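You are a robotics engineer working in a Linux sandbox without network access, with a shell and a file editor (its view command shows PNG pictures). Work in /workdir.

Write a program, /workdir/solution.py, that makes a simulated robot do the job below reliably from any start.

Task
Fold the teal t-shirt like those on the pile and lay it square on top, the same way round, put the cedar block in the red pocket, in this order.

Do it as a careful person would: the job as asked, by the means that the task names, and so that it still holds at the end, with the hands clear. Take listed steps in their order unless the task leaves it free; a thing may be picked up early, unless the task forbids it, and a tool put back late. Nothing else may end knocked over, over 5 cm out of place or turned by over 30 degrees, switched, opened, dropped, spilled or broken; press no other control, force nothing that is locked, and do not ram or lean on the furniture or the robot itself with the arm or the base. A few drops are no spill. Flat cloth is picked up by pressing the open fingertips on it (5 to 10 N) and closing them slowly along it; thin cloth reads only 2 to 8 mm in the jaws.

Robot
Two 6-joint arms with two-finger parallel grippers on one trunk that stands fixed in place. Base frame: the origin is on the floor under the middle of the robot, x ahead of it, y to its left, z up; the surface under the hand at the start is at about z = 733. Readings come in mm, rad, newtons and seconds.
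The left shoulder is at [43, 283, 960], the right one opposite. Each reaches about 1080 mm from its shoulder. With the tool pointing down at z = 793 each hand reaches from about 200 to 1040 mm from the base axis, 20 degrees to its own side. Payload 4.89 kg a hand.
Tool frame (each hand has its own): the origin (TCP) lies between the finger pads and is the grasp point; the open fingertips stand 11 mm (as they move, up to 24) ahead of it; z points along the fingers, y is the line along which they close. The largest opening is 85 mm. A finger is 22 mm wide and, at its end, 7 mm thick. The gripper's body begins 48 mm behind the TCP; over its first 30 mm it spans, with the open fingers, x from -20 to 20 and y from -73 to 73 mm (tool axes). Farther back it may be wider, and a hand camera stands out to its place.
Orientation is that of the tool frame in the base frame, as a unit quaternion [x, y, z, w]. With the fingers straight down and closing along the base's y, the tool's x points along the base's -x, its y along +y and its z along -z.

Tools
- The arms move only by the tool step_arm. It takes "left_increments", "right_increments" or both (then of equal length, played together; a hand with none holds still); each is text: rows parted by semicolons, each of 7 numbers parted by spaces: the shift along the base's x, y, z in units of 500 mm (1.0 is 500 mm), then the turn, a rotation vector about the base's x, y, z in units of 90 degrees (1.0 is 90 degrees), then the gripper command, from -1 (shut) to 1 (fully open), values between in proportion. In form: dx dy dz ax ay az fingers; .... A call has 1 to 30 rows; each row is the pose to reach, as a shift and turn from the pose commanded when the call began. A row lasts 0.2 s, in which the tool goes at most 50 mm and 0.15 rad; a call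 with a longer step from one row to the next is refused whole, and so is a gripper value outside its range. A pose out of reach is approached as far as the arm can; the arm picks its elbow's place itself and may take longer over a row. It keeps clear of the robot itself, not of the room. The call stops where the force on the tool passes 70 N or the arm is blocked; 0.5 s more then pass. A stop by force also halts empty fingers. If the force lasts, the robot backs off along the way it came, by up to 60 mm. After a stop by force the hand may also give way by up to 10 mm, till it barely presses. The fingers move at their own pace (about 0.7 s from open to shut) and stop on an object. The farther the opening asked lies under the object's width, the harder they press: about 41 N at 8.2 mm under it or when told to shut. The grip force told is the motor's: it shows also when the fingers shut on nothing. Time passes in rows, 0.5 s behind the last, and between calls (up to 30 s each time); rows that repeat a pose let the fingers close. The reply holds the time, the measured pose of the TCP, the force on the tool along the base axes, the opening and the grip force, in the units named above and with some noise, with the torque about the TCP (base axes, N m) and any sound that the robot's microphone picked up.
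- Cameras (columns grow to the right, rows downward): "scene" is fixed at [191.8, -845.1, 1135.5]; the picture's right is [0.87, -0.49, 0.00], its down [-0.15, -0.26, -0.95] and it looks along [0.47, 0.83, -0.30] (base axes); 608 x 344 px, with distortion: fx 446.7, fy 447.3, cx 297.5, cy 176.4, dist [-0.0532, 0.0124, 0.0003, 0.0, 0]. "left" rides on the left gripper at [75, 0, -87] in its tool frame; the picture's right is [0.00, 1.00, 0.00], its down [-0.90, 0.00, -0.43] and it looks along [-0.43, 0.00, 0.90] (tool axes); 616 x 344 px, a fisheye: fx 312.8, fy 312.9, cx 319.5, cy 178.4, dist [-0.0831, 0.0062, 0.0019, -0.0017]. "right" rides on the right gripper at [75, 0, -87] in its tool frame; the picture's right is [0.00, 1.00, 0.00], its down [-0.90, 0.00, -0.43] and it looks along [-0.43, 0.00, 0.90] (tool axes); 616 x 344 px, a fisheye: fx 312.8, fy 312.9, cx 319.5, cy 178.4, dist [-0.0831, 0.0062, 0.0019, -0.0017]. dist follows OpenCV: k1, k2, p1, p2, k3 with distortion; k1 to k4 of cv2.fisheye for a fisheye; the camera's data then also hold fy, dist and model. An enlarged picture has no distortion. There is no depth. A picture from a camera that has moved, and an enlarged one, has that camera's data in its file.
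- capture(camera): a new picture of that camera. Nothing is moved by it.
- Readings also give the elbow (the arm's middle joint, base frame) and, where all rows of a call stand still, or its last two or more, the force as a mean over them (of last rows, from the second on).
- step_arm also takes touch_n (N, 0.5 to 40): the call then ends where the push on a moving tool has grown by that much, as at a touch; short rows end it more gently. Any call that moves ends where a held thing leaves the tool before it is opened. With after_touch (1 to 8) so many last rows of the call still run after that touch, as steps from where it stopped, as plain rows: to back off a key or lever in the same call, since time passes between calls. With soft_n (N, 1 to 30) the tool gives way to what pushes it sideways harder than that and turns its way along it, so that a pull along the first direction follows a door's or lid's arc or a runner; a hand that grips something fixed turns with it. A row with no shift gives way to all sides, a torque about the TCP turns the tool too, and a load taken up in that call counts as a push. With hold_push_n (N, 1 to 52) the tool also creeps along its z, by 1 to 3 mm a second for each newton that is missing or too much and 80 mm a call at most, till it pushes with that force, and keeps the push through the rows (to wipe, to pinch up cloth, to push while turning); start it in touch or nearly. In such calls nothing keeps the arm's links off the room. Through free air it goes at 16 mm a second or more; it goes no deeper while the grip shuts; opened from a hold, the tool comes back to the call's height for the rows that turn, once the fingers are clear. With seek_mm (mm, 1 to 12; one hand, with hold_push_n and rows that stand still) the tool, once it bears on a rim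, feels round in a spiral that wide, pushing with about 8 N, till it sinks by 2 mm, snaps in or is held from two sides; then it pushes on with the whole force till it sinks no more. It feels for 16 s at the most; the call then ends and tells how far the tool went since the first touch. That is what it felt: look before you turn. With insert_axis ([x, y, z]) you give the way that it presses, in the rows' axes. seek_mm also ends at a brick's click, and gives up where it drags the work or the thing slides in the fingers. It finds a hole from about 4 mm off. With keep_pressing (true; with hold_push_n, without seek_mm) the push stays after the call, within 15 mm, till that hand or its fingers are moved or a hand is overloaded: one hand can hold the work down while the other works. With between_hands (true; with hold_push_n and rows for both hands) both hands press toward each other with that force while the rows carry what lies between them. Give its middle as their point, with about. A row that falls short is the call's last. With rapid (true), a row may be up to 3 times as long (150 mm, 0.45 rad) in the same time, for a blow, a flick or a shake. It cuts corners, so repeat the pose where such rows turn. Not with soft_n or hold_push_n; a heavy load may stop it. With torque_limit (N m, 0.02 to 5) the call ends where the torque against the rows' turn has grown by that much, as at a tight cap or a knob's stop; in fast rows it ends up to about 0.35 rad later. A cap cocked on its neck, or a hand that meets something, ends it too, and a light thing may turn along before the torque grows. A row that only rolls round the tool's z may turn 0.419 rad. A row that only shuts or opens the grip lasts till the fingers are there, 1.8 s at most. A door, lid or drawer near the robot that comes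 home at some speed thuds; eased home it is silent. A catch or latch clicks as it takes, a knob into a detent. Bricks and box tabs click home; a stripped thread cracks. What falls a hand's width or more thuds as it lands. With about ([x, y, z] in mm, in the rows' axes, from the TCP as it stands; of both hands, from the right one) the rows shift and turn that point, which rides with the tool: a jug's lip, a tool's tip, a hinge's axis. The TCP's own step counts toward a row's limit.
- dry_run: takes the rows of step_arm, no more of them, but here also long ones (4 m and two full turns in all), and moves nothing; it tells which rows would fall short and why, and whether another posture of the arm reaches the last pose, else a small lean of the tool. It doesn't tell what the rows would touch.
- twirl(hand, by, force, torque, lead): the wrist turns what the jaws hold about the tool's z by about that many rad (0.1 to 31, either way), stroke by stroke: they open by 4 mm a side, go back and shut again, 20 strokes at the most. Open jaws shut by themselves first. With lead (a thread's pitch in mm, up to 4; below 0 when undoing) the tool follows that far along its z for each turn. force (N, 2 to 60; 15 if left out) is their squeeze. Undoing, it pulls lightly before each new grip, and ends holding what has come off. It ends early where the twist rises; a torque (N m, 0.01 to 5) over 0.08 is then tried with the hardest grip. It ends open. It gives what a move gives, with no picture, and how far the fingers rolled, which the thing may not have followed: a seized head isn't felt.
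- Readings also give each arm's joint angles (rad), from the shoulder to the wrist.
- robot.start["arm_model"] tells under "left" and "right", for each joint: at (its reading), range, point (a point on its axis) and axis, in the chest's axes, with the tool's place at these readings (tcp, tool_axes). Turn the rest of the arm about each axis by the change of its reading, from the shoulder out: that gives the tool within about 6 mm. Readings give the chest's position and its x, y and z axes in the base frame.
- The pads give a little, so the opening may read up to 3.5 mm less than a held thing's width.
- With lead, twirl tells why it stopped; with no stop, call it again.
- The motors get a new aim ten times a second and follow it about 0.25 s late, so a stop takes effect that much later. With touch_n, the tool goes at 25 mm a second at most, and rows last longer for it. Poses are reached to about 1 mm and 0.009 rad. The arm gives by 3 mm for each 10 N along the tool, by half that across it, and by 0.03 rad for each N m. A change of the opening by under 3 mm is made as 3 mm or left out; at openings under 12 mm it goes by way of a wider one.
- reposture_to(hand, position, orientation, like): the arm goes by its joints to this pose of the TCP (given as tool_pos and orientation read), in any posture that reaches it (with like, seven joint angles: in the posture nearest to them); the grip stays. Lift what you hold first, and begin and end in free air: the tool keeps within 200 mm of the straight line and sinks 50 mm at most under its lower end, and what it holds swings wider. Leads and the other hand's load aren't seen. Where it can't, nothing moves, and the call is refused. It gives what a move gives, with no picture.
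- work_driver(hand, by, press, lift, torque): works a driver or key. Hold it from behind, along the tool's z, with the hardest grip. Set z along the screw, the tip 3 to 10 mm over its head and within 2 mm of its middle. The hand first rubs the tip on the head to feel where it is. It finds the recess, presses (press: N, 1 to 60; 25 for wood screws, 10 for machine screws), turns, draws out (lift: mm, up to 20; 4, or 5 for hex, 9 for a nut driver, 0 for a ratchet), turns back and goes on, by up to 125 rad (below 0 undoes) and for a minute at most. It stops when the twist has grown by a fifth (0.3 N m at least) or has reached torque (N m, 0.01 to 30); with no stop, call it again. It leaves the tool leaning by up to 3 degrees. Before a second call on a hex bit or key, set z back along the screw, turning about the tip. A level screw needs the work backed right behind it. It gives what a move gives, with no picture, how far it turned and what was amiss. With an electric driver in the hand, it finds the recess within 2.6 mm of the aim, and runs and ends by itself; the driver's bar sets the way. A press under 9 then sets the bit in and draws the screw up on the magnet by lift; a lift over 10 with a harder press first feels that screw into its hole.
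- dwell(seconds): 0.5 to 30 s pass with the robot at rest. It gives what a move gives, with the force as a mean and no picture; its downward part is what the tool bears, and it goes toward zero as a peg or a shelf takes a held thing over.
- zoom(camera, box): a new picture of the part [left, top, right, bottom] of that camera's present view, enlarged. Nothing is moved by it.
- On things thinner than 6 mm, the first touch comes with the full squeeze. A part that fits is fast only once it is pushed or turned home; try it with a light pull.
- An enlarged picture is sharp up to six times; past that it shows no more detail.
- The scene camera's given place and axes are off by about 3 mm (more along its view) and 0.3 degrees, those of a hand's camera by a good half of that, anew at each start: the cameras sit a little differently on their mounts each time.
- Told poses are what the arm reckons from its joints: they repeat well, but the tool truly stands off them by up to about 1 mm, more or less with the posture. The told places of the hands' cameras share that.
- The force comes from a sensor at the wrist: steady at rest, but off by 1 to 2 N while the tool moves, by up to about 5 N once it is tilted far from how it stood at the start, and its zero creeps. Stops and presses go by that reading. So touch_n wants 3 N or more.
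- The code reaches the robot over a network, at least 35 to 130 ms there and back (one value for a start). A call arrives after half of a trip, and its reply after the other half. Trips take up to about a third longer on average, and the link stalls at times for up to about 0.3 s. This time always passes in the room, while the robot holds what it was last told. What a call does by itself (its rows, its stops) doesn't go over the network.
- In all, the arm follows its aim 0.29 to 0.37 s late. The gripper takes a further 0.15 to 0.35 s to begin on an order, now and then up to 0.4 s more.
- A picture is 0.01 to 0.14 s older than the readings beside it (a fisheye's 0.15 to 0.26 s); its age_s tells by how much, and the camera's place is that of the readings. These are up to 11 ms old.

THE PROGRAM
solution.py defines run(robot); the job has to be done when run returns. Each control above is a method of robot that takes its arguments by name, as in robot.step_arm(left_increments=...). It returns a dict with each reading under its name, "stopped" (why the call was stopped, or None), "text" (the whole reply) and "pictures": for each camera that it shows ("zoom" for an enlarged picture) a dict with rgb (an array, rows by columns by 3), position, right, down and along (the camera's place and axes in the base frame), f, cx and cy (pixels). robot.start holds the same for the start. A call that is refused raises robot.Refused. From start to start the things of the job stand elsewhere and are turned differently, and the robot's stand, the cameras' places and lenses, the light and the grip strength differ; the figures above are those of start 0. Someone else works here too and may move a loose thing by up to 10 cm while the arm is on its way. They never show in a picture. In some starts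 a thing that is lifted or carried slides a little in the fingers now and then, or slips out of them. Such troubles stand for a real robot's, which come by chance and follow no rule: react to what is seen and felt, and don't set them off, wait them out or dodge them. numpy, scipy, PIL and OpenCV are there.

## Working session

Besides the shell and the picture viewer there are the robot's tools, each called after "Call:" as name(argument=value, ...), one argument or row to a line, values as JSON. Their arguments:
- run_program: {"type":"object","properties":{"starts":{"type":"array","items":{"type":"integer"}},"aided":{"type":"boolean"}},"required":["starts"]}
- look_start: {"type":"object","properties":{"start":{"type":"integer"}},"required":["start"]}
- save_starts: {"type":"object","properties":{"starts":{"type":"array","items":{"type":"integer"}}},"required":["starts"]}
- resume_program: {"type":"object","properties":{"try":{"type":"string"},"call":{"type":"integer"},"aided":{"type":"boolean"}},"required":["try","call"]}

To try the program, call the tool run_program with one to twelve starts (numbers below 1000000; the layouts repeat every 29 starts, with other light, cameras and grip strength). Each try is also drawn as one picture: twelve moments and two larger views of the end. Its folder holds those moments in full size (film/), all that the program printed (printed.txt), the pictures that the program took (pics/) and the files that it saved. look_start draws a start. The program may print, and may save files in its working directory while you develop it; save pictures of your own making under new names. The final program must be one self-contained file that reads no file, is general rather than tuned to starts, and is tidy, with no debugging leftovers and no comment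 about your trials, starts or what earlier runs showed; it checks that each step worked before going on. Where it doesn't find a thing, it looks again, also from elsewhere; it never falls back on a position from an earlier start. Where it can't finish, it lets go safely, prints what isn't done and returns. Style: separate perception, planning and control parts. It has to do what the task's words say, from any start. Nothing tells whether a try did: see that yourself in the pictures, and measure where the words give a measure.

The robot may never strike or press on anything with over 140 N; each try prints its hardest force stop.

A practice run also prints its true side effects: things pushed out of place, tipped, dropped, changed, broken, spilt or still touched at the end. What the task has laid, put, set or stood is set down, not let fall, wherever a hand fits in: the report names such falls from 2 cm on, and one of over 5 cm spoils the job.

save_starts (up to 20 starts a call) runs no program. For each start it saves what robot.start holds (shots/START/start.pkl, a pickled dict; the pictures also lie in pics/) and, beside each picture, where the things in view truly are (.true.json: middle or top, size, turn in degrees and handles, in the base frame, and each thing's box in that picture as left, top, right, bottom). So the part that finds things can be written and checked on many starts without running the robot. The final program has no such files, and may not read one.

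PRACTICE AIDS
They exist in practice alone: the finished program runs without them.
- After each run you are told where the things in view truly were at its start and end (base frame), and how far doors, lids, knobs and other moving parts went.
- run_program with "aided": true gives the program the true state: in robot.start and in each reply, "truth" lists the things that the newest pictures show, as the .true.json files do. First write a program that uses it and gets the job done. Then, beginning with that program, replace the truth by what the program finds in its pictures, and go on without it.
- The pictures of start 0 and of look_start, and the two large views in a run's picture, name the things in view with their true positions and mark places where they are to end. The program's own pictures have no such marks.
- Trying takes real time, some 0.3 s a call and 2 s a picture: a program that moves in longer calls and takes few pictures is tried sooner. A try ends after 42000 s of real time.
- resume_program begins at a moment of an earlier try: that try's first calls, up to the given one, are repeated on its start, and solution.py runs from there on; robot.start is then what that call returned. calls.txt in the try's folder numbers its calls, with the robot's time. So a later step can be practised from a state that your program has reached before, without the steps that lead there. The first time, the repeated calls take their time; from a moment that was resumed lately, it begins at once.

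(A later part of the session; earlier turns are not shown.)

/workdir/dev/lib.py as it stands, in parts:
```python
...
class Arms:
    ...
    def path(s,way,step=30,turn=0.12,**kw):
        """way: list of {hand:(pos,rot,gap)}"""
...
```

```bash
cd /workdir; cat dev/parts/e_job.py; cat dev/tail.py; cat dev/build.py dev/var.py dev/show.py dev/ed.py
```

```text
# ---------------------------------------------------------------------------------------------
# The job
# ---------------------------------------------------------------------------------------------

class Job:
    def __init__(self, robot):
        self.hands = Hands(robot)
        self.z = ROUGH_DESK_Z
        self.desk = None  # Frame of the work area
        self.pile = None  # Rectangle, along toward the collars
        self.pile_z = None
        self.width = None  # of the folded shirt
        self.scale = 1.0  # of the shirt against the pattern
        self.place = None  # where the shirt was last known to lie
        self.seen = []  # the pictures that it was last seen in
        self.spread = None  # the Shirt as the survey saw it, until a hand goes for it
        self.block_place = None  # where the block was last known to be
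        self.frame = None  # of the shirt: hem middle, toward the collar

    # Looking

    def park(self, hand):
        self.hands.move({hand: Pose.upright((520, 380 * SIDE[hand]), self.z + 260, 0, FULL_GAP)})

    def look_down(self, place, height, apart=140.0):
        return self.hands.look_from({hand: viewpoint(hand, place, self.z, height, SIDE[hand] * apart)
                                     for hand in HANDS})

    def look_at_shirt(self, thickness, depths=(0,), height=340):
        """Look at the place where the shirt should be, and follow it if it lies off that place."""
        for _ in range(3):
            self.seen = [p for depth in depths for p in self.look_down(self.place + (depth, 0), height)]
            cloth = cloth_near(TopView.around(self.seen, self.z + thickness, self.place, 400), self.place)
            off, self.place = np.linalg.norm(cloth.middle - self.place), cloth.middle
            if off < 70:
                break
        return cloth

    def look_at_pile(self, place):
        return [picture for shift in ((-50, 30), (40, -70)) for picture in
                self.hands.look_from({"left": viewpoint("left", place + (shift[0], 0), self.z, 330, shift[1])})]

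    def survey(self):
        """Find the shirt, the pile and their heights."""
        pictures, found = [], None
        for count, place in enumerate(((520, 100), (800, 100), (650, 300), (650, -150))):
            pictures += self.look_down(np.array(place, float), 370, apart=230)
            found = find_shirt_and_pile(TopView.around(pictures, self.z, (720, 100), (480, 800), 3.0))
            if found and count:
                break
        if not found:
            raise Trouble("the shirt and the pile were not both found")
        self.place = found[0].middle
        self.hands.follow([{"right": Pose.upright(self.place + (-120, -60), self.z + height, 0, 30)}
                           for height in (90, 32)])
        self.hands.touch_down("right", 64)
        self.z = self.hands.pose("right").tip[2] - 3.3
        self.hands.move({"right": self.hands.pose("right").shifted(up=90)})
        self.park("right")

        over_pile = self.look_at_pile(found[1].middle)
        self.pile_z = print_height(over_pile, found[1].middle, self.z + np.arange(10, 110, 2.0)) + 4
        self.read_pile(over_pile, found[1].middle, 0)
        shirt = read_shirt(self.look_at_shirt(3, (-130, 130)))
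        chest = chest_sample(self.seen, self.z + 3, shirt)
        self.read_pile(over_pile, found[1].middle, collar_heading(over_pile, self.pile_z, self.pile, chest))
        self.desk = work_area(shirt, self.pile)
        self.width = self.pile.width - 2
        self.spread = shirt

    def read_pile(self, pictures, place, collar):
        view = TopView.around(pictures, self.pile_z - 12, place, 260)
        self.pile = read_rectangle(cloth_near(view, place).points, collar)

    # Folding

    def come_down_on(self, grips, clearance=12.0, first=()):
        """Bring the open fingers just over the cloth, and see that it still lies as it was seen."""
        hover = {hand: in_reach(hand, grip.shifted(up=clearance).backed(70)) for hand, grip in grips.items()}
        self.hands.follow([*first, hover])
        for picture, grip in zip(self.hands.pictures(grips), grips.values()):
            if cloth_has_moved(self.seen, [picture], self.z + clearance / 2, grip.tip):
                raise Trouble("the shirt has been moved")
        self.hands.move({hand: grip.shifted(up=clearance) for hand, grip in grips.items()}, 30)

    def choose_side(self, shirt):
        """The shirt's frame as its smoother side shows it, with `across` pointing to that side."""
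        def cost(side):
            frame = shirt.frame.facing(side * shirt.frame.across)
            pull = plan_first_grips(frame, shirt.scale, self.width, self.desk, self.z).pull
            crossing = max(0.0, frame.point(225, 100)[1] * np.sign(frame.across[1]) - 150)
            return max(shirt.rumpled[side] - 12, 0) + 0.1 * np.linalg.norm(pull) + 0.02 * crossing
        frame = shirt.frame.facing(min((1, -1), key=cost) * shirt.frame.across)
        outline = shirt.cloth.outline[frame.local(shirt.cloth.outline)[:, 1] > 20]
        frame, self.scale, _ = PATTERN.fit(frame, shirt.scale, outline, free_scale=True)
        return frame

    def fold_first_side(self):
        shirt, self.spread = self.spread or read_shirt(self.look_at_shirt(3, (-130, 130))), None
        frame = self.choose_side(shirt)
        plan = plan_first_grips(frame, self.scale, self.width, self.desk, self.z)
        near_hand, far_hand = plan.near_hand, OTHER[plan.near_hand]
        grips = {near_hand: in_reach(near_hand, plan.near, plan.away)}
        if plan.pull.any():
            self.park(far_hand)
            self.come_down_on(grips)
            self.hands.pinch([near_hand])
            self.hands.move({near_hand: self.hands.pose(near_hand).shifted(plan.pull)}, 20)
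            frame = replace(frame, origin=frame.origin + plan.pull)
            above = in_reach(far_hand, plan.far.shifted(plan.pull, 20), plan.away).backed(130)
            self.hands.move_toward({far_hand: in_reach(far_hand, above.shifted(200 * frame.across, 40))})
            self.seen = self.hands.look_from({far_hand: in_reach(far_hand, above)})
            far = plan.far.tip[:2] + plan.pull
            outline = cloth_near(TopView.around(self.seen, self.z + 3, far, 300), far).outline
            frame, _, _ = PATTERN.fit(frame, self.scale, outline[np.linalg.norm(outline - far, axis=1) < 200])
            plan = plan_first_grips(frame, self.scale, self.width, self.desk, self.z)
            grips = {}
        grips[far_hand] = in_reach(far_hand, plan.far.shifted(up=12), plan.away).shifted(up=-12)
        self.come_down_on(grips)
        self.hands.pinch(grips)

        hang = self.width / 2 + FOLD_TAKE_UP + HALF_PATTERN[:, 1].max() * self.scale
        lift, lay = plan_first_fold(self.hands.poses(), hang, frame.point(220 * self.scale), self.desk, self.z)
        self.hands.follow(lift, 35)
        self.hands.follow(lay, 25)
        self.hands.let_go(HANDS)
        hem_hand = near_hand if frame.along @ plan.away > 0 else far_hand
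        along = -SIDE[hem_hand] * self.desk.across
        self.frame = Frame(lay[-1][hem_hand].tip[:2] - 24 * along - (self.width / 2 - 16) * self.desk.along,
                           along, self.desk.along)
        self.place = self.frame.point(235 * self.scale, -60)

    def read_half_folded(self):
        """The shirt with its first side folded in, and how far that fold lies from the middle line."""
        cloth = self.look_at_shirt(4, height=380)
        unfolded = cloth.outline[self.frame.local(cloth.outline)[:, 1] < 50]
        self.frame, _, _ = PATTERN.fit(self.frame, self.scale, unfolded)
        fold = edge_line(self.frame.local(cloth.points), 1, 1, (20, 400 * self.scale))
        return cloth, float(np.polyval(fold, 220 * self.scale))

    def fold_second_side(self):
        cloth, first_line = self.read_half_folded()
        line = np.clip(self.width - first_line, first_line - 12, first_line + 12)
        sleeve_hand, grips = plan_second_grips(self.frame, self.scale, cloth, self.z)
        pull = plan_pull(self.frame, self.scale, self.width, self.desk, self.z)
        self.come_down_on(grips)
        self.hands.pinch(grips)
        self.hands.follow(plan_second_fold(self.frame, grips, sleeve_hand, line, pull, self.z), 25)
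        self.hands.let_go(HANDS, 28, {sleeve_hand: COMB * self.frame.across})
        self.place = self.frame.point(220 * self.scale, -pull - EDGE_GAP / 2)

    def fold_hem_up(self):
        cloth = self.look_at_shirt(6, height=300)
        strip = read_strip(cloth, heading(self.frame.along))
        grips, way = plan_hem_fold(strip, self.desk, self.z)
        middle = np.mean([grip.tip for grip in grips.values()], axis=0)
        apart = {hand: in_reach(hand, grip.shifted(0.7 * (grip.tip - middle)[:2] + (-40, 30 * SIDE[hand]), 150))
                 for hand, grip in grips.items()}
        self.come_down_on(grips, 20, first=[apart])
        self.hands.pinch(grips)
        self.hands.follow(way, 25)
        self.hands.let_go(HANDS, 26)
        self.part_hands()
        self.frame = strip.frame
        self.place = strip.frame.point(0.75 * strip.length)

    def part_hands(self):
        """Each hand goes up and toward its own side."""
        self.hands.move_toward({hand: pose.shifted(90 * unit(ARM_BASE[hand][:2] - pose.tip[:2]), 70)
                                for hand, pose in self.hands.poses().items()})

    def get_clear(self):
        """Set down what the hands hold, and take them out of the way."""
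        holding = [hand for hand in HANDS if self.hands.holds(hand)]
        for hand in holding:
            with suppress(Trouble):
                self.hands.touch_down(hand, self.hands.pose(hand).tip[2] - self.z - 6)
        for hand in HANDS:
            if self.hands.pose(hand).tip[2] < self.z + 110:
                with suppress(Trouble):
                    self.hands.let_go([hand], min(max(self.hands.gap(hand) + 14, 34), FULL_GAP))
        with suppress(Trouble):
            self.part_hands()

    def attempt(self, step, tries=3):
        """Do a step, which begins with a fresh look, until it has worked."""
        for tries_left in reversed(range(tries)):
            try:
                return step()
            except Trouble:
                self.get_clear()
                if not tries_left:
                    raise

    def lay_on_pile(self):
        self.read_pile(self.look_at_pile(self.pile.frame.origin), self.pile.frame.origin,
                       heading(self.pile.frame.along))
        packet = read_rectangle(self.look_at_shirt(13, height=280).points, heading(self.frame.along))
        self.park("right")
        grip, yaw = plan_ridge_grip(packet, self.z)
        self.come_down_on({"left": grip}, 26)
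        self.hands.gather(["left"])
        lift, lay = plan_stacking(packet, yaw, self.pile, self.z, self.pile_z)
        self.hands.follow(lift, 25)
        self.hands.follow(lay, 15)
        self.hands.let_go(["left"])

    def check_stack(self):
        pictures = self.look_at_pile(self.pile.frame.origin)
        view = TopView.around(pictures, self.pile_z + 8, self.pile.frame.origin, 260)
        return cloth_near(view, self.pile.frame.origin)

    def pat_down(self):
        pats = plan_pats(self.pile, self.pile_z + 42)
        self.hands.move({"left": pats[0].shifted(up=40)})
        if PAT == 1:
            return self.hands.follow([{"left": pat.shifted(up=-depth)} for pat in pats for depth in (0, 48, 48, 0)], 25)
        way = []
        for pat in pats:
            self.hands.follow([*way, {"left": pat}, {"left": pat.shifted(up=-32)}], 25)
            self.hands.touch_down("left", 50, 6)
            way = [{"left": pat}]
        self.hands.follow(way)

    # The block

    def search_block(self):
        """Look over the desk for the block, and look closely at each thing that might be it."""
        rejected = []
        for hand, ahead, aside in (("right", 280, -290), ("right", 200, -60), ("left", 150, 200),
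                                   ("right", 100, -400), ("left", 50, 400)):
            self.park(OTHER[hand])
            place = self.desk.point(ahead, aside)
            pictures = [p for shift in (-50, 50) for p in
                        self.hands.look_from({hand: viewpoint(hand, place + (shift, 0), self.z, 300, shift)})]
            for _ in range(3):
                guess = find_block(pictures, self.z, place, 260, rejected)
                if guess is None:
                    break
                block = self.look_at_block(hand, guess.frame.origin, self.z)
                if block:
                    return hand, block
                rejected.append(guess.frame.origin)
        raise Trouble("the block was not found")

    def look_at_block(self, hand, place, ground_z):
        pictures = self.hands.look_from({hand: viewpoint(hand, place, self.z, 150)})
        block = find_block(pictures, ground_z, place, 130)
        return block if block and block.contrast > 0.17 else None

    def locate_block(self):
        """The block and the hand on its side: where it was left or lost, else anywhere."""
        if self.block_place is not None:
            hand = "left" if self.desk.local(self.block_place)[1] > -120 else "right"
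            self.park(OTHER[hand])
            block = self.look_at_block(hand, self.block_place, self.z)
            if block:
                return hand, block
        return self.search_block()

    def locate_pocket(self):
        for along, across in ((-150, 0), (-150, -120), (-150, 120), (0, 0)):
            near = self.pile.frame.origin + along * self.desk.along + across * self.desk.across
            pictures = self.hands.look_from({"left": viewpoint("left", near, self.z, 240)})
            pocket = find_pocket(pictures, self.z + 12, near)
            if pocket:
                return pocket
        raise Trouble("the red pocket was not found")

    def pick_block(self, hand, block):
        self.block_place = block.frame.origin
        grip, _ = plan_block_grip(hand, block, long_way=hand == "left")
        self.hands.move_toward({hand: in_reach(hand, grip.shifted(up=130))})
        pictures = self.hands.look_from({hand: grip.shifted(up=60)})
        again = find_block(pictures, block.top_z - block.size[2], block.frame.origin, 60)
        if again is None or np.linalg.norm(again.frame.origin - block.frame.origin) > 9:
            raise Trouble("the block has been moved")
        grip, span = plan_block_grip(hand, block, long_way=hand == "left")
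        self.hands.move({hand: grip}, 20)
        self.hands.follow([{hand: grip.opened(span - 12)}] * 2)
        if abs(self.hands.gap(hand) - span) > 6:
            raise Trouble("the fingers missed the block")

    def carry_block(self, hand, places, yaw, ground_z):
        """Carry the block low by way of some places, and set it down at the last."""
        held = self.hands.pose(hand)
        poses = [Pose.upright(place, self.z + BLOCK_GRIP_HEIGHT + 26, yaw, held.gap) for place in places]
        low = replace(poses[-1], tip=at_height(places[-1], ground_z + BLOCK_GRIP_HEIGHT + 16))
        try:
            self.hands.follow([{hand: pose} for pose in (held.shifted(up=26), *(in_reach(hand, p) for p in poses), low)], 22)
            self.hands.touch_down(hand, 28)
        finally:
            self.block_place = self.hands.pose(hand).tip[:2]
        self.hands.let_go([hand], self.hands.gap(hand) + 14)

    def pocket_block(self):
        hand, block = self.locate_block()
        if hand == "right":
            self.pick_block(hand, block)
            clear_of_neighbours = self.desk.point(self.desk.local(block.frame.origin)[0], -170)
            self.carry_block(hand, [clear_of_neighbours, self.desk.point(10, 0)], heading(self.desk.across), self.z)
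            self.park(hand)
        else:
            self.block_place = block.frame.origin
        pocket = self.locate_pocket()
        hand, block = self.locate_block()
        if hand != "left":
            raise Trouble("the block is out of the left hand's reach")
        self.pick_block(hand, block)
        beside_pocket = self.desk.point(self.desk.local(pocket.frame.origin)[0], 100)
        self.carry_block(hand, [beside_pocket, pocket.frame.origin], wrap(heading(pocket.frame.across), 180), self.z + 5)
        self.hands.look_from({hand: viewpoint(hand, pocket.frame.origin, self.z, 150)})
        self.park(hand)


def run(robot):
    job = Job(robot)
    try:
        for step in (job.survey, job.fold_first_side, job.fold_second_side, job.fold_hem_up, job.lay_on_pile,
                     job.pat_down, job.check_stack):
            job.attempt(step)
        job.attempt(job.pocket_block, 6)
    except Trouble as trouble:
        print("Not done:", trouble)


# ---- development only
import os as _os, re as _re, time as _time, pickle as _pickle, traceback as _tb
_START=int((_re.findall(r'start(\d+)',_os.getcwd()) or [0])[-1]); _LOG=open('log.txt','w'); _T0=_time.time(); _tiles=[]; _J=[]
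def _log(*a): _LOG.write(' '.join(str(np.round(x,1).tolist()) if isinstance(x,(np.ndarray,float,np.floating)) else str(x) for x in a)+'\n'); _LOG.flush()
def print(*a): _log('PRINT',*a); __import__('builtins').print(*a)
def _add(rgb,tag=''):
    rgb=np.clip(rgb,0,255).astype(np.uint8); h,w=rgb.shape[:2]; f=min(480/w,300/h)
    a=cv2.resize(rgb,(int(w*f),int(h*f)),interpolation=cv2.INTER_AREA); t=np.zeros((300,480,3),np.uint8); t[:a.shape[0],:a.shape[1]]=a
    cv2.putText(t,'%d:%d %s'%(_START,len(_tiles),tag),(3,20),0,.7,(255,255,0),2); _tiles.append(t); sh=_tiles+[t*0]*(-len(_tiles)%3)
    for k in range(0,len(sh),9): cv2.imwrite('sheet%d.jpg'%(k//9),np.vstack([np.hstack(sh[i:i+3]) for i in range(k,min(k+9,len(sh)),3)])[:,:,::-1])
def _top(pics,z,c,span,tag=''): _add(TopView.around(pics,z,c,(span,span*1.6),span/150).rgb[::-1,::-1],tag)
def _zoom(at,size,tag=''):
    robot=_J[0].hands.robot; c=robot.start['pictures']['scene']; d=np.array(at)-c['position']; z=d@c['along']; u=c['cx']+c['f']*(d@c['right'])/z; v=c['cy']+c['f']*(d@c['down'])/z
    H,W=c['rgb'].shape[:2]; w=min(c['f']*size/z,W/2-1); hh=min(w*.625,H/2-1); u=np.clip(u,w,W-w); v=np.clip(v,hh,H-hh)
    _add(robot.zoom(camera='scene',box=[int(u-w),int(v-hh),int(u+w),int(v+hh)])['pictures']['zoom']['rgb'],tag)
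def _hook(owner,name,after=None,before=None):
    if not (hasattr(owner,name) if owner else name in globals()): return
    f=getattr(owner,name) if owner else globals()[name]
    def g(*a,**k):
        if before: before(*a)
        try: r=f(*a,**k)
        except Trouble as e:
            if not hasattr(e,'told'):
                e.told=1; rd=_J[0].hands.reading
                _log('TROUBLE',name,e,'t%.0f'%rd['t'],'>'.join('%s'%x.name for x in _tb.extract_tb(e.__traceback__)[1:]),[l[:200] for l in rd['text'].split('\n') if not _re.match(r'(left_|right_|t:|chest|.* joints allow)',l)])
            raise
        if after: after(r,*a)
        return r
    setattr(owner,name,g) if owner else globals().__setitem__(name,g)
_hook(Job,'__init__',lambda r,j,*a:_J.append(j))
for _n in ('survey','fold_first_side','fold_second_side','fold_hem_up','lay_on_pile','pocket_block','lay_again','square_up'):
    _hook(Job,_n,lambda r,j,*a,n=_n:_log('done',n,'t%.0f w%.0f'%(j.hands.reading['t'],_time.time()-_T0)))
_hook(Job,'survey',lambda r,j:_log('survey z',j.z,'pile',j.pile_z-j.z,j.pile.frame.origin,heading(j.pile.frame.along),j.pile.length,j.pile.width))
_hook(Job,'choose_side',lambda r,j,s:_log('side',r.across,'sc %.3f'%j.scale,{k:round(v) for k,v in s.rumpled.items()}))
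def _truth(j):
    if 'truth' not in j.hands.robot.start: return None
    return next((t for t in j.hands.robot.capture(camera='left')['truth'] if t['name']=='teal t-shirt'),None)
def _shirt(r,j,th,*a):
    _top(j.seen,j.z+th,j.place,{3:270,4:230,6:160}.get(th,125)); t=th>3 and _truth(j)
    if t: _log('T%d mid %.0f top %.0f'%(th,t['centre'][2]-j.z,t['top_z']-j.z),*(['neck,hem',j.frame.local(np.array([t['neck'],*t['own_corners'][:2]])[:,:2])[:,0].round()] if th==13 else []))
_hook(Job,'look_at_shirt',_shirt)
_hook(Job,'read_half_folded',lambda r,j:_log('half',r[1],'turn',wrap(heading(j.frame.along)-heading(j.desk.across),180)))
_hook(Hands,'_confirm_cloth',lambda r,h,hs:_log('grip',*['%s %.1f'%(x[0],h.gap(x)) for x in hs]))
_hook(None,'plan_pull',lambda r,*a:_log('pull',r))
_hook(None,'read_strip',lambda r,c,a:_log('strip %.0f hemw %.0f w %.0f'%(r.length,np.linalg.norm(r.corners[0]-r.corners[1]),r.width)))
_hook(None,'plan_ridge_grip',lambda r,p,z:(_log('packet',p.length,p.width),_zoom(at_height(p.frame.origin,z),190)))
_hook(Job,'look_at_block',lambda r,*a:_log('block',*([r.frame.origin,heading(r.frame.along),r.size,'%.2f'%r.contrast] if r else [None])))
def _stack(r,j):
    l=j.pile.frame.local(r.points); _log('stack',l.min(0),l.max(0),'pile',j.pile.length/2,j.pile.width/2)
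    v=TopView(_last[0],j.pile_z+10,j.pile.frame,(150,240),1.); im=np.ascontiguousarray(v.rgb[::-1,::-1]); a,b=int(j.pile.length/2),int(j.pile.width/2)
    cv2.rectangle(im,(240-b,150-a),(240+b,150+a),(255,0,255),1); _add(im); _zoom(at_height(j.pile.frame.origin,j.pile_z),190)
    t=_truth(j); L=lambda p:np.round(j.pile.frame.local(np.array(p)[...,:2])).astype(int).tolist()
    if t: _log('TS mid %.0f top %.0f'%(t['centre'][2]-j.z-40,t['top_z']-j.z-40),'c',L(t['centre']),'neck',L(t['neck']),'hem',L(t['own_corners'][:2]),'cor',L(t['corners']))
_hook(Hands,'touch_down',lambda r,h,hand,d,f=4:f==6 and _log('pat %.0f'%(h.pose(hand).tip[2]+13-_J[0].pile_z)))
_last=[None]
_hook(Job,'look_at_pile',lambda r,*a:_last.__setitem__(0,r))
_hook(Job,'check_stack',_stack)
import glob,sys
s=''.join(open(f).read() for f in sorted(glob.glob('/workdir/dev/parts/*.py')))
if 'clean' not in sys.argv:
    s+=open('/workdir/dev/tail.py').read()
    if len(sys.argv)>1: s+='_V=%s.get(_START,{}); globals().update(_V); _log("var",*_V.values())\n'%sys.argv[1]
compile(s,'s','exec'); open('/workdir/solution.py','w').write(s)
import subprocess,sys
def build(starts,*groups):
    V={s:{} for s in starts}
    for names,vals in groups:
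        for k,s in enumerate(starts): V[s].update(zip(names.split(),vals[k%len(vals)]))
    subprocess.run(['python3','/workdir/dev/build.py',repr(V)],check=True); print(starts)
import sys,glob,cv2,numpy as np,os,re
last=sorted(glob.glob('/workdir/runs/*'))[-1]; pre=os.path.basename(last).split('_')[0]
ds=sorted(glob.glob(f'/workdir/runs/{pre}_*'),key=lambda d:int(re.findall(r'start(\d+)',d)[0])); rows=[]
pick=[int(x) for x in sys.argv[1].split(',')] if len(sys.argv)>1 and sys.argv[1]!='all' else None
pat=sys.argv[2] if len(sys.argv)>2 else '.'
for d in ds:
    print('#',os.path.basename(d)[9:],end=' ')
    if os.path.exists(d+'/log.txt'): print(''.join(re.sub(r"[\[\]{}',:]",'',l)[:260].rstrip()+'; ' for l in open(d+'/log.txt') if re.search(pat,l)))
    t=[]
    for f in sorted(glob.glob(d+'/sheet*.jpg')):
        im=cv2.imread(f); t+=[im[i:i+300,j:j+480] for i in range(0,len(im),300) for j in(0,480,960)]
    t=[x for x in t if x.mean()>2]
    if pick: t=[t[i] for i in pick if -len(t)<=i<len(t)]
    if t: rows.append(t)
n=max(map(len,rows)); rows=[np.hstack(t+[t[0]*0]*(n-len(t))) for t in rows]
if n<=2 and len(rows)>2:
    k=4//n; rows+=[rows[0]*0]*(-len(rows)%k); rows=[np.hstack(rows[i:i+k]) for i in range(0,len(rows),k)]
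im=np.vstack(rows); f=min(1,1900/im.shape[1],1600/im.shape[0])
cv2.imwrite('/workdir/dev/v.jpg',cv2.resize(im,None,fx=f,fy=f,interpolation=cv2.INTER_AREA))
class F:
    def __init__(s,p): s.p='/workdir/dev/'+({'a':'parts/a_head.py','b':'parts/b_see.py','c':'parts/c_plan.py','d':'parts/d_ctl.py','e':'parts/e_job.py','t':'tail.py'}[p]); s.s=open(s.p).read()
    def rep(s,a,b):
        assert s.s.count(a)==1,(s.s.count(a),a); s.s=s.s.replace(a,b); open(s.p,'w').write(s.s)
    def span(s,a,z,b):
        i=s.s.index(a); j=s.s.index(z,i+1) if z else len(s.s); s.s=s.s[:i]+b+s.s[j:]; open(s.p,'w').write(s.s)
```

```bash
cd /workdir; python3 dev/show.py 3,4,-2,-1 '^(var|T|half|strip|packet|stack|grip)'; ls runs/015_start115 runs/015_start115/film; tail -40 runs/015_start115/calls.txt | cut -c1-150
```

```text
# 89 var 0 1 36 22 4 0; grip l 4.6 r 4.6; T4 mid 5 top 26; half 89.3 turn 0.1; grip l 2.7 r 2.7; T6 mid 7 top 25; strip 426 hemw 181 w 178; grip l 6.1 r 3.0; T13 mid 12 top 38 neckhem 414.0 470.0 470.0; packet 226.3 184.8; grip l 10.3; stack -126.2 -99.1 110.7 92.1 pile 108.6 90.2; TS mid 12 top 34 c -22 0 neck 76 -3 hem 102 36 111 -22 cor -105 -92 72 -81 65 90 -114 80; 
# 97 var 1 2 36 22 4 0; grip r 3.1 l 3.5; T4 mid 5 top 21; half 86.8 turn 0.3; grip l 2.4 r 2.8; T6 mid 7 top 36; strip 431 hemw 180 w 178; grip l 3.1 r 2.8; T13 mid 12 top 41 neckhem 419.0 470.0 471.0; packet 229.5 182.8; grip l 10.1; stack -112.4 -89.5 115.5 92.3 pile 106.4 89.1; TS mid 4 top 24 c -9 0 neck 86 2 hem 122 47 120 -33 cor -99 -82 86 -83 111 58 -95 86; 
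# 99 var 0 2 42 30 6 0; grip r 4.8 l 4.8; T4 mid 4 top 22; half 86.7 turn 0.2; grip l 3.1 r 2.7; T6 mid 7 top 39; strip 425 hemw 184 w 177; grip l 6.7 r 4.0; T13 mid 12 top 34 neckhem 417.0 463.0 468.0; packet 228.2 187.1; grip l 10.1; stack -113.6 -103.8 117.2 90.5 pile 107.8 91.1; TS mid 3 top 28 c -10 -5 neck 86 9 hem 112 46 120 -33 cor -88 -99 96 -72 103 57 -101 75; 
# 103 var 1 1 42 30 6 0; grip r 3.2; grip l 3.2; T4 mid 4 top 20; half 78.6 turn -0.8; grip r 3.2 l 4.8; T6 mid 7 top 28; strip 423 hemw 173 w 169; grip l 4.4 r 3.2; T13 mid 11 top 33 neckhem 423.0 472.0 479.0; packet 230.8 173.8; grip l 10.8; stack -112.6 -91.9 122.7 93.2 pile 107.2 89.7; TS mid 10 top 33 c -14 4 neck 87 -7 hem 119 25 113 -35 cor 73 -86 94 67 -91 94 -109 -78; 
# 107 var 0 1 36 22 -4 30; grip r 4.0 l 3.2; T4 mid 3 top 23; half 87.4 turn -0.2; grip r 3.2 l 2.8; T6 mid 6 top 30; strip 428 hemw 181 w 179; grip l 4.4 r 3.6; T13 mid 11 top 38 neckhem 415.0 481.0 473.0; packet 237.9 183.5; grip l 10.4; stack -114.4 -94.0 130.6 94.7 pile 108.0 90.1; TS mid 8 top 35 c -13 3 neck 82 1 hem 125 45 119 -14 cor 90 -75 125 45 -94 95 -106 -88; 
# 109 var 1 2 36 22 -4 30; grip l 3.7 r 4.1; T4 mid 7 top 31; half 78.2 turn -2.9; grip r 4.1 l 3.7; T6 mid 9 top 35; strip 432 hemw 167 w 174; grip l 3.7 r 3.7; T13 mid 14 top 47 neckhem 417.0 478.0 478.0; packet 233.3 179.9; grip l 11.6; stack -127.5 -90.0 105.4 93.7 pile 108.2 90.2; TS mid 3 top 22 c -27 6 neck 71 -1 hem 99 36 100 -1 cor -119 -81 87 -81 76 88 -113 87; 
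# 112 var 0 2 42 22 0 30; grip r 3.2 l 4.5; T4 mid 5 top 23; half 91.2 turn -0.4; grip l 3.5 r 2.4; T6 mid 8 top 44; strip 430 hemw 193 w 182; grip l 2.4 r 2.4; T13 mid 13 top 47 neckhem 413.0 469.0 470.0; packet 230.1 189.8; grip l 10.9; stack -113.4 -97.0 125.9 97.4 pile 108.4 91.1; TS mid 4 top 26 c -5 -1 neck 89 1 hem 135 60 119 -24 cor -89 -93 108 -55 130 66 -95 77; 
# 115 var 1 1 42 22 0 30; grip l 3.5 r 3.5; T4 mid 5 top 19; half 90.3 turn -0.3; grip r 3.2 l 3.5; T6 mid 7 top 32; strip 431 hemw 179 w 171; grip l 4.9 r 3.2; T13 mid 12 top 43 neckhem 416.0 478.0 477.0; packet 233.4 176.1; grip l 13.2; stack -112.1 -126.1 105.0 93.4 pile 106.6 89.3; TS mid 17 top 61 c -21 -23 neck 39 -7 hem 71 52 61 -51 cor 51 -84 51 93 -71 58 -87 -94; 
runs/015_start115:
calls.txt
film
film.png
log.txt
pics
printed.txt
sheet0.jpg
solution.py

runs/015_start115/film:
00_0s.png
01_19s.png
02_40s.png
03_59s.png
04_77s.png
05_97s.png
06_108s.png
07_131s.png
08_161s.png
09_197s.png
10_234s.png
11_272s.png
115 210.0 s dwell
116 210.1 s capture
117 211.8 s step_arm
118 212.9 s dwell
119 213.0 s capture
120 216.4 s step_arm
121 217.5 s dwell
122 217.6 s capture
123 221.8 s step_arm
124 223.0 s step_arm
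125 224.1 s dwell
126 224.2 s capture
127 226.0 s step_arm
128 227.2 s step_arm
129 233.8 s step_arm
130 235.9 s step_arm
131 237.5 s step_arm
132 239.3 s step_arm
133 243.0 s step_arm
134 244.4 s step_arm
135 245.6 s dwell
136 245.7 s capture
137 246.7 s step_arm
138 249.3 s step_arm
139 250.4 s dwell
140 250.6 s capture
141 251.9 s step_arm
142 253.5 s step_arm
143 254.6 s dwell
144 254.7 s capture
145 256.2 s step_arm
146 258.1 s step_arm
147 262.7 s step_arm
148 264.6 s step_arm
149 266.0 s step_arm
150 267.8 s step_arm
151 269.0 s step_arm
152 270.1 s dwell
153 270.2 s capture
154 271.8 s step_arm
```

View /workdir/dev/v.jpg

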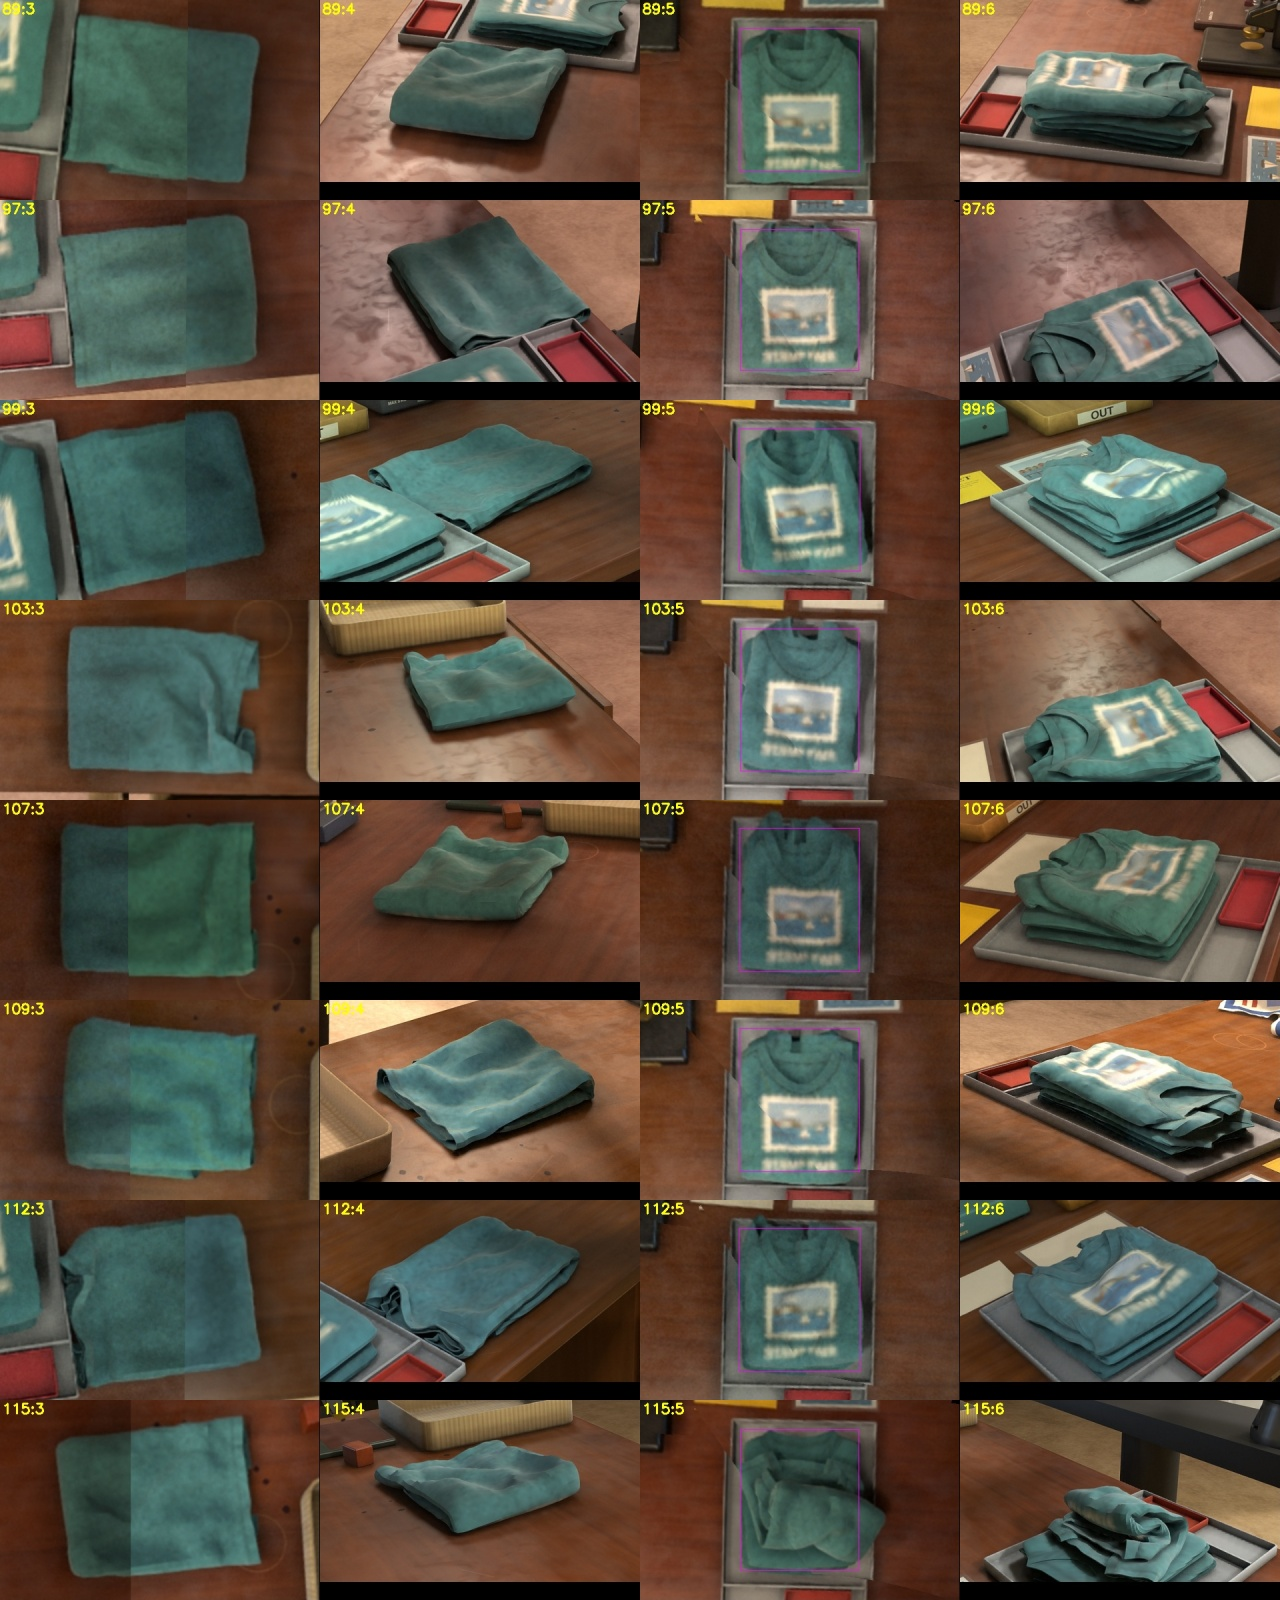

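```bash
cd /workdir; cat dev/fake.py; cat runs/015_start115/log.txt | cut -c1-160; sed -n 68,112p runs/015_start115/calls.txt | tr '\n' ';'; echo; ls runs/015_start115/pics | grep png | tr '\n' ' '
```

```text
# replays an earlier run's pictures with ideal motion: catches plain code errors
import sys,glob,os,pickle,numpy as np
sys.path.insert(0,'/workdir/dev')
from geo import loadpic
from scipy.spatial.transform import Rotation as R
run=sys.argv[1]; os.makedirs('/tmp/f_start1',exist_ok=True); os.chdir('/tmp/f_start1')
import types; S=types.ModuleType('sol'); sys.modules['sol']=S; exec(compile(open('/workdir/solution.py').read(),'solution.py','exec'),S.__dict__)
Z=float([l for l in open(run+'/log.txt') if l.startswith('survey')][0].split()[2])
class Robot:
    class Refused(Exception): pass
    def __init__(s):
        s.start=pickle.load(open('/workdir/shots/1/start.pkl','rb')); s.start.pop('truth',0); s.r=dict(s.start,stopped=None); s.p={h:[f for f in sorted(glob.glob(f'{run}/pics/*_{h}.png'))][1:] for h in S.HANDS}
    def step_arm(s,touch_n=None,**k):
        r=s.r=dict(s.r,stopped='touch' if touch_n else None)
        for h in S.HANDS:
            if h+'_increments' in k:
                a=np.array([[float(x) for x in l.split()] for l in k[h+'_increments'].split(';')]); assert len(a)<=30
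                d=np.diff(np.vstack([np.zeros(7),a]),axis=0); assert np.linalg.norm(d[:,:3],axis=1).max()<=.1,'long row'
                p=np.array(r[h+'_tool_pos'])+a[-1,:3]*500
                if touch_n: p[2]=max(p[2],Z+26.3)
                r[h+'_tool_pos']=p; r[h+'_orientation']=(R.from_rotvec(a[-1,3:6]*np.pi/2)*R.from_quat(r[h+'_orientation'])).as_quat()
                g=(a[-1,6]+1)*42.5; r[h+'_finger_gap']=3 if g<1 else g+12 if S._J[0].block_place is not None and g<29 else g
        r['t']+=len(a)*.2+.6; return r
    def dwell(s,seconds): return s.r
    def capture(s,camera):
        p=np.array(s.r[camera+'_tool_pos'])+R.from_quat(s.r[camera+'_orientation']).apply([75,0,-87]); L=s.p[camera]
        c=loadpic(L.pop(0) if len(L)>1 else L[0]); return {'pictures':{camera:c}}
    def zoom(s,**k): return {'pictures':{'zoom':{'rgb':np.ones((30,40,3))*9}}}
S.run(Robot()); print(open('log.txt').read())
var 1 1 42 22 0 30
done survey t30 w37
survey z 733.2 pile 44.0 [591.2, 474.8] 5.8 213.2 179.0
side [-0.1, -1.0] sc 0.988 {1: 0, -1: 1}
grip l 3.5 r 3.5
done fold_first_side t62 w404
T4 mid 5 top 19
half 90.3 turn -0.3
pull 0.0
grip r 3.2 l 3.5
done fold_second_side t93 w782
T6 mid 7 top 32
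strip 431 hemw 179 w 171
grip l 4.9 r 3.2
done fold_hem_up t127 w1277
T13 mid 12 top 43 neck,hem [416.0, 478.0, 477.0]
packet 233.4 176.1
grip l 13.2
done lay_on_pile t173 w2257
stack [-112.1, -126.1] [105.0, 93.4] pile 106.6 89.3
TS mid 17 top 61 c [-21, -23] neck [39, -7] hem [[71, 52], [61, -51]] cor [[51, -84], [51, 93], [-71, 58], [-87, -94]]
block [780.8, -243.0] 106.0 (40, 28, 26) 0.43
block [428.7, 86.9] 97.0 (40, 28, 26) 0.49
done pocket_block t272 w2783
68 108.2 s step_arm;69 115.6 s step_arm;70 117.0 s step_arm;71 122.6 s step_arm;72 124.2 s step_arm;73 126.0 s step_arm;74 127.4 s step_arm;75 131.0 s step_arm;76 132.2 s dwell;77 132.3 s capture;78 133.9 s step_arm;79 135.0 s dwell;80 135.1 s capture;81 137.4 s step_arm;82 138.5 s dwell;83 138.6 s capture;84 138.7 s capture;85 138.9 s capture;86 141.2 s step_arm;87 141.3 s zoom;88 143.1 s step_arm;89 144.2 s dwell;90 144.3 s capture;91 145.7 s step_arm;92 148.5 s step_arm;93 152.9 s step_arm;94 154.3 s step_arm;95 161.2 s step_arm;96 163.8 s step_arm;97 169.4 s step_arm;98 170.8 s step_arm;99 172.6 s step_arm;100 176.4 s step_arm;101 183.2 s step_arm;102 190.0 s step_arm;103 196.8 s step_arm;104 198.2 s step_arm;105 200.2 s step_arm;106 201.3 s dwell;107 201.4 s capture;108 203.1 s step_arm;109 204.2 s dwell;110 204.3 s capture;111 204.5 s zoom;112 204.6 s capture;
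000_left.png 000_right.png 000_scene.png 003_left.png 004_right.png 008_left.png 009_right.png 018_left.png 021_left.png 025_left.png 026_right.png 029_left.png 030_right.png 034_left.png 035_right.png 052_left.png 053_right.png 054_left.png 058_right.png 059_left.png 074_left.png 075_right.png 076_left.png 080_left.png 081_right.png 097_left.png 100_left.png 104_left.png 105_right.png 106_left.png 108_zoom.png 111_left.png 133_left.png 136_left.png 137_zoom.png 138_left.png 143_right.png 146_right.png 149_right.png 154_right.png 165_left.png 170_left.png 174_left.png 184_left.png 
```

```bash
cd /workdir; cat dev/offline.py; cat > dev/state.py <<'EOF'
# state just before the transfer of an earlier try (for resume experiments)
import sys,glob,re,json,os,numpy as np
sys.path.insert(0,'/workdir/dev')
from offline import *
EOF
sed -n 1,40p dev/geo.py; cat runs/015_start115/pics/104_left.json
```

```text
import sys,glob,json,cv2,numpy as np
sys.path.insert(0,'/workdir/dev')
from geo import truth,loadpic
import types
S=types.ModuleType('sol'); sys.modules['sol']=S
exec(compile(''.join(open(f).read() for f in sorted(glob.glob('/workdir/dev/parts/*.py'))),'sol','exec'),S.__dict__)
from scipy.spatial.transform import Rotation as Rot
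def pic(f,gap=85):
    c=loadpic(f); R=Rot.align_vectors([c['right'],c['along']],[[0,1,0],[-.4276,0,.904]])[0]
    return S.Picture(c,np.array(c['position'])-R.apply([75,0,-87]),R,gap)
def img(v): return np.ascontiguousarray(np.clip(v.rgb,0,255).astype(np.uint8)[::-1,::-1,::-1])
def dots(im,v,P,col,r=0):
    o=v.points[-1,-1]; a=(v.points[-2,-1]-o)/v.cell**2; b=(v.points[-1,-2]-o)/v.cell**2
    for p in np.atleast_2d(P): cv2.circle(im,(int(round((p[:2]-o)@b)),int(round((p[:2]-o)@a))),r,col,-1)
def sheet(ims,n,f='/workdir/dev/v.jpg'):
    ims=ims+[ims[0]*0]*(-len(ims)%n); cv2.imwrite(f,np.vstack([np.hstack(ims[i:i+n]) for i in range(0,len(ims),n)]))
import numpy as np, cv2, json, pickle
def project(cam,P):
    P=np.asarray(P,float); d=P-np.asarray(cam['position'])
    x=d@np.asarray(cam['right']); y=d@np.asarray(cam['down']); z=d@np.asarray(cam['along'])
    k=cam.get('dist'); fy=cam.get('fy',cam['f'])
    if cam.get('model')=='fisheye':
        r=np.hypot(x,y)+1e-9; t=np.arctan2(r,z); t2=t*t
        td=t*(1+t2*(k[0]+t2*(k[1]+t2*(k[2]+t2*k[3]))))
        u=cam['f']*td*x/r+cam['cx']; v=fy*td*y/r+cam['cy']; ok=t<1.15
    else:
        zz=np.maximum(z,1e-6); a=x/zz;b=y/zz; r2=a*a+b*b; ok=(z>0)&(r2<1.2)
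        if k is not None:
            s=1+r2*(k[0]+r2*(k[1]+r2*k[4]))
            a,b=a*s+2*k[2]*a*b+k[3]*(r2+2*a*a), b*s+k[2]*(r2+2*b*b)+2*k[3]*a*b
        u=cam['f']*a+cam['cx']; v=fy*b+cam['cy']
    return u,v,ok
def ortho(cam,z,x0,x1,y0,y1,res=1.0):
    # up = +x, left = +y
    xs=np.arange(x1,x0,-res); ys=np.arange(y1,y0,-res)
    X,Y=np.meshgrid(xs,ys,indexing='ij')
    u,v,ok=project(cam,np.stack([X,Y,np.full_like(X,z)],-1))
    u[~ok]=-10
    return cv2.remap(cam['rgb'],u.astype('f'),v.astype('f'),cv2.INTER_CUBIC)
def truth(s):
    th={}
    for c in ['scene','left','right']:
        for t in json.load(open(f'/workdir/shots/{s}/pics/000_{c}.true.json'))['things']:
            n=t['name']
            if n.startswith('folded'):
                if n in th and th[n]['centre'][2]>=t['centre'][2]: continue
            th[n]=t
    return th
def loadpic(path):
    c=json.load(open(path[:-4]+'.json')); c['rgb']=cv2.imread(path)[:,:,::-1].copy(); return c
{"position": [586.5, 133.8, 1122.8], "right": [-0.0056, 1.0, 0.0004], "down": [0.9029, 0.0049, 0.43], "along": [0.43, 0.0027, -0.9028], "f": 312.8, "cx": 319.5, "cy": 178.4, "fy": 312.9, "dist": [-0.0831, 0.0062, 0.0019, -0.0017], "model": "fisheye", "age_s": 0.232}
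```

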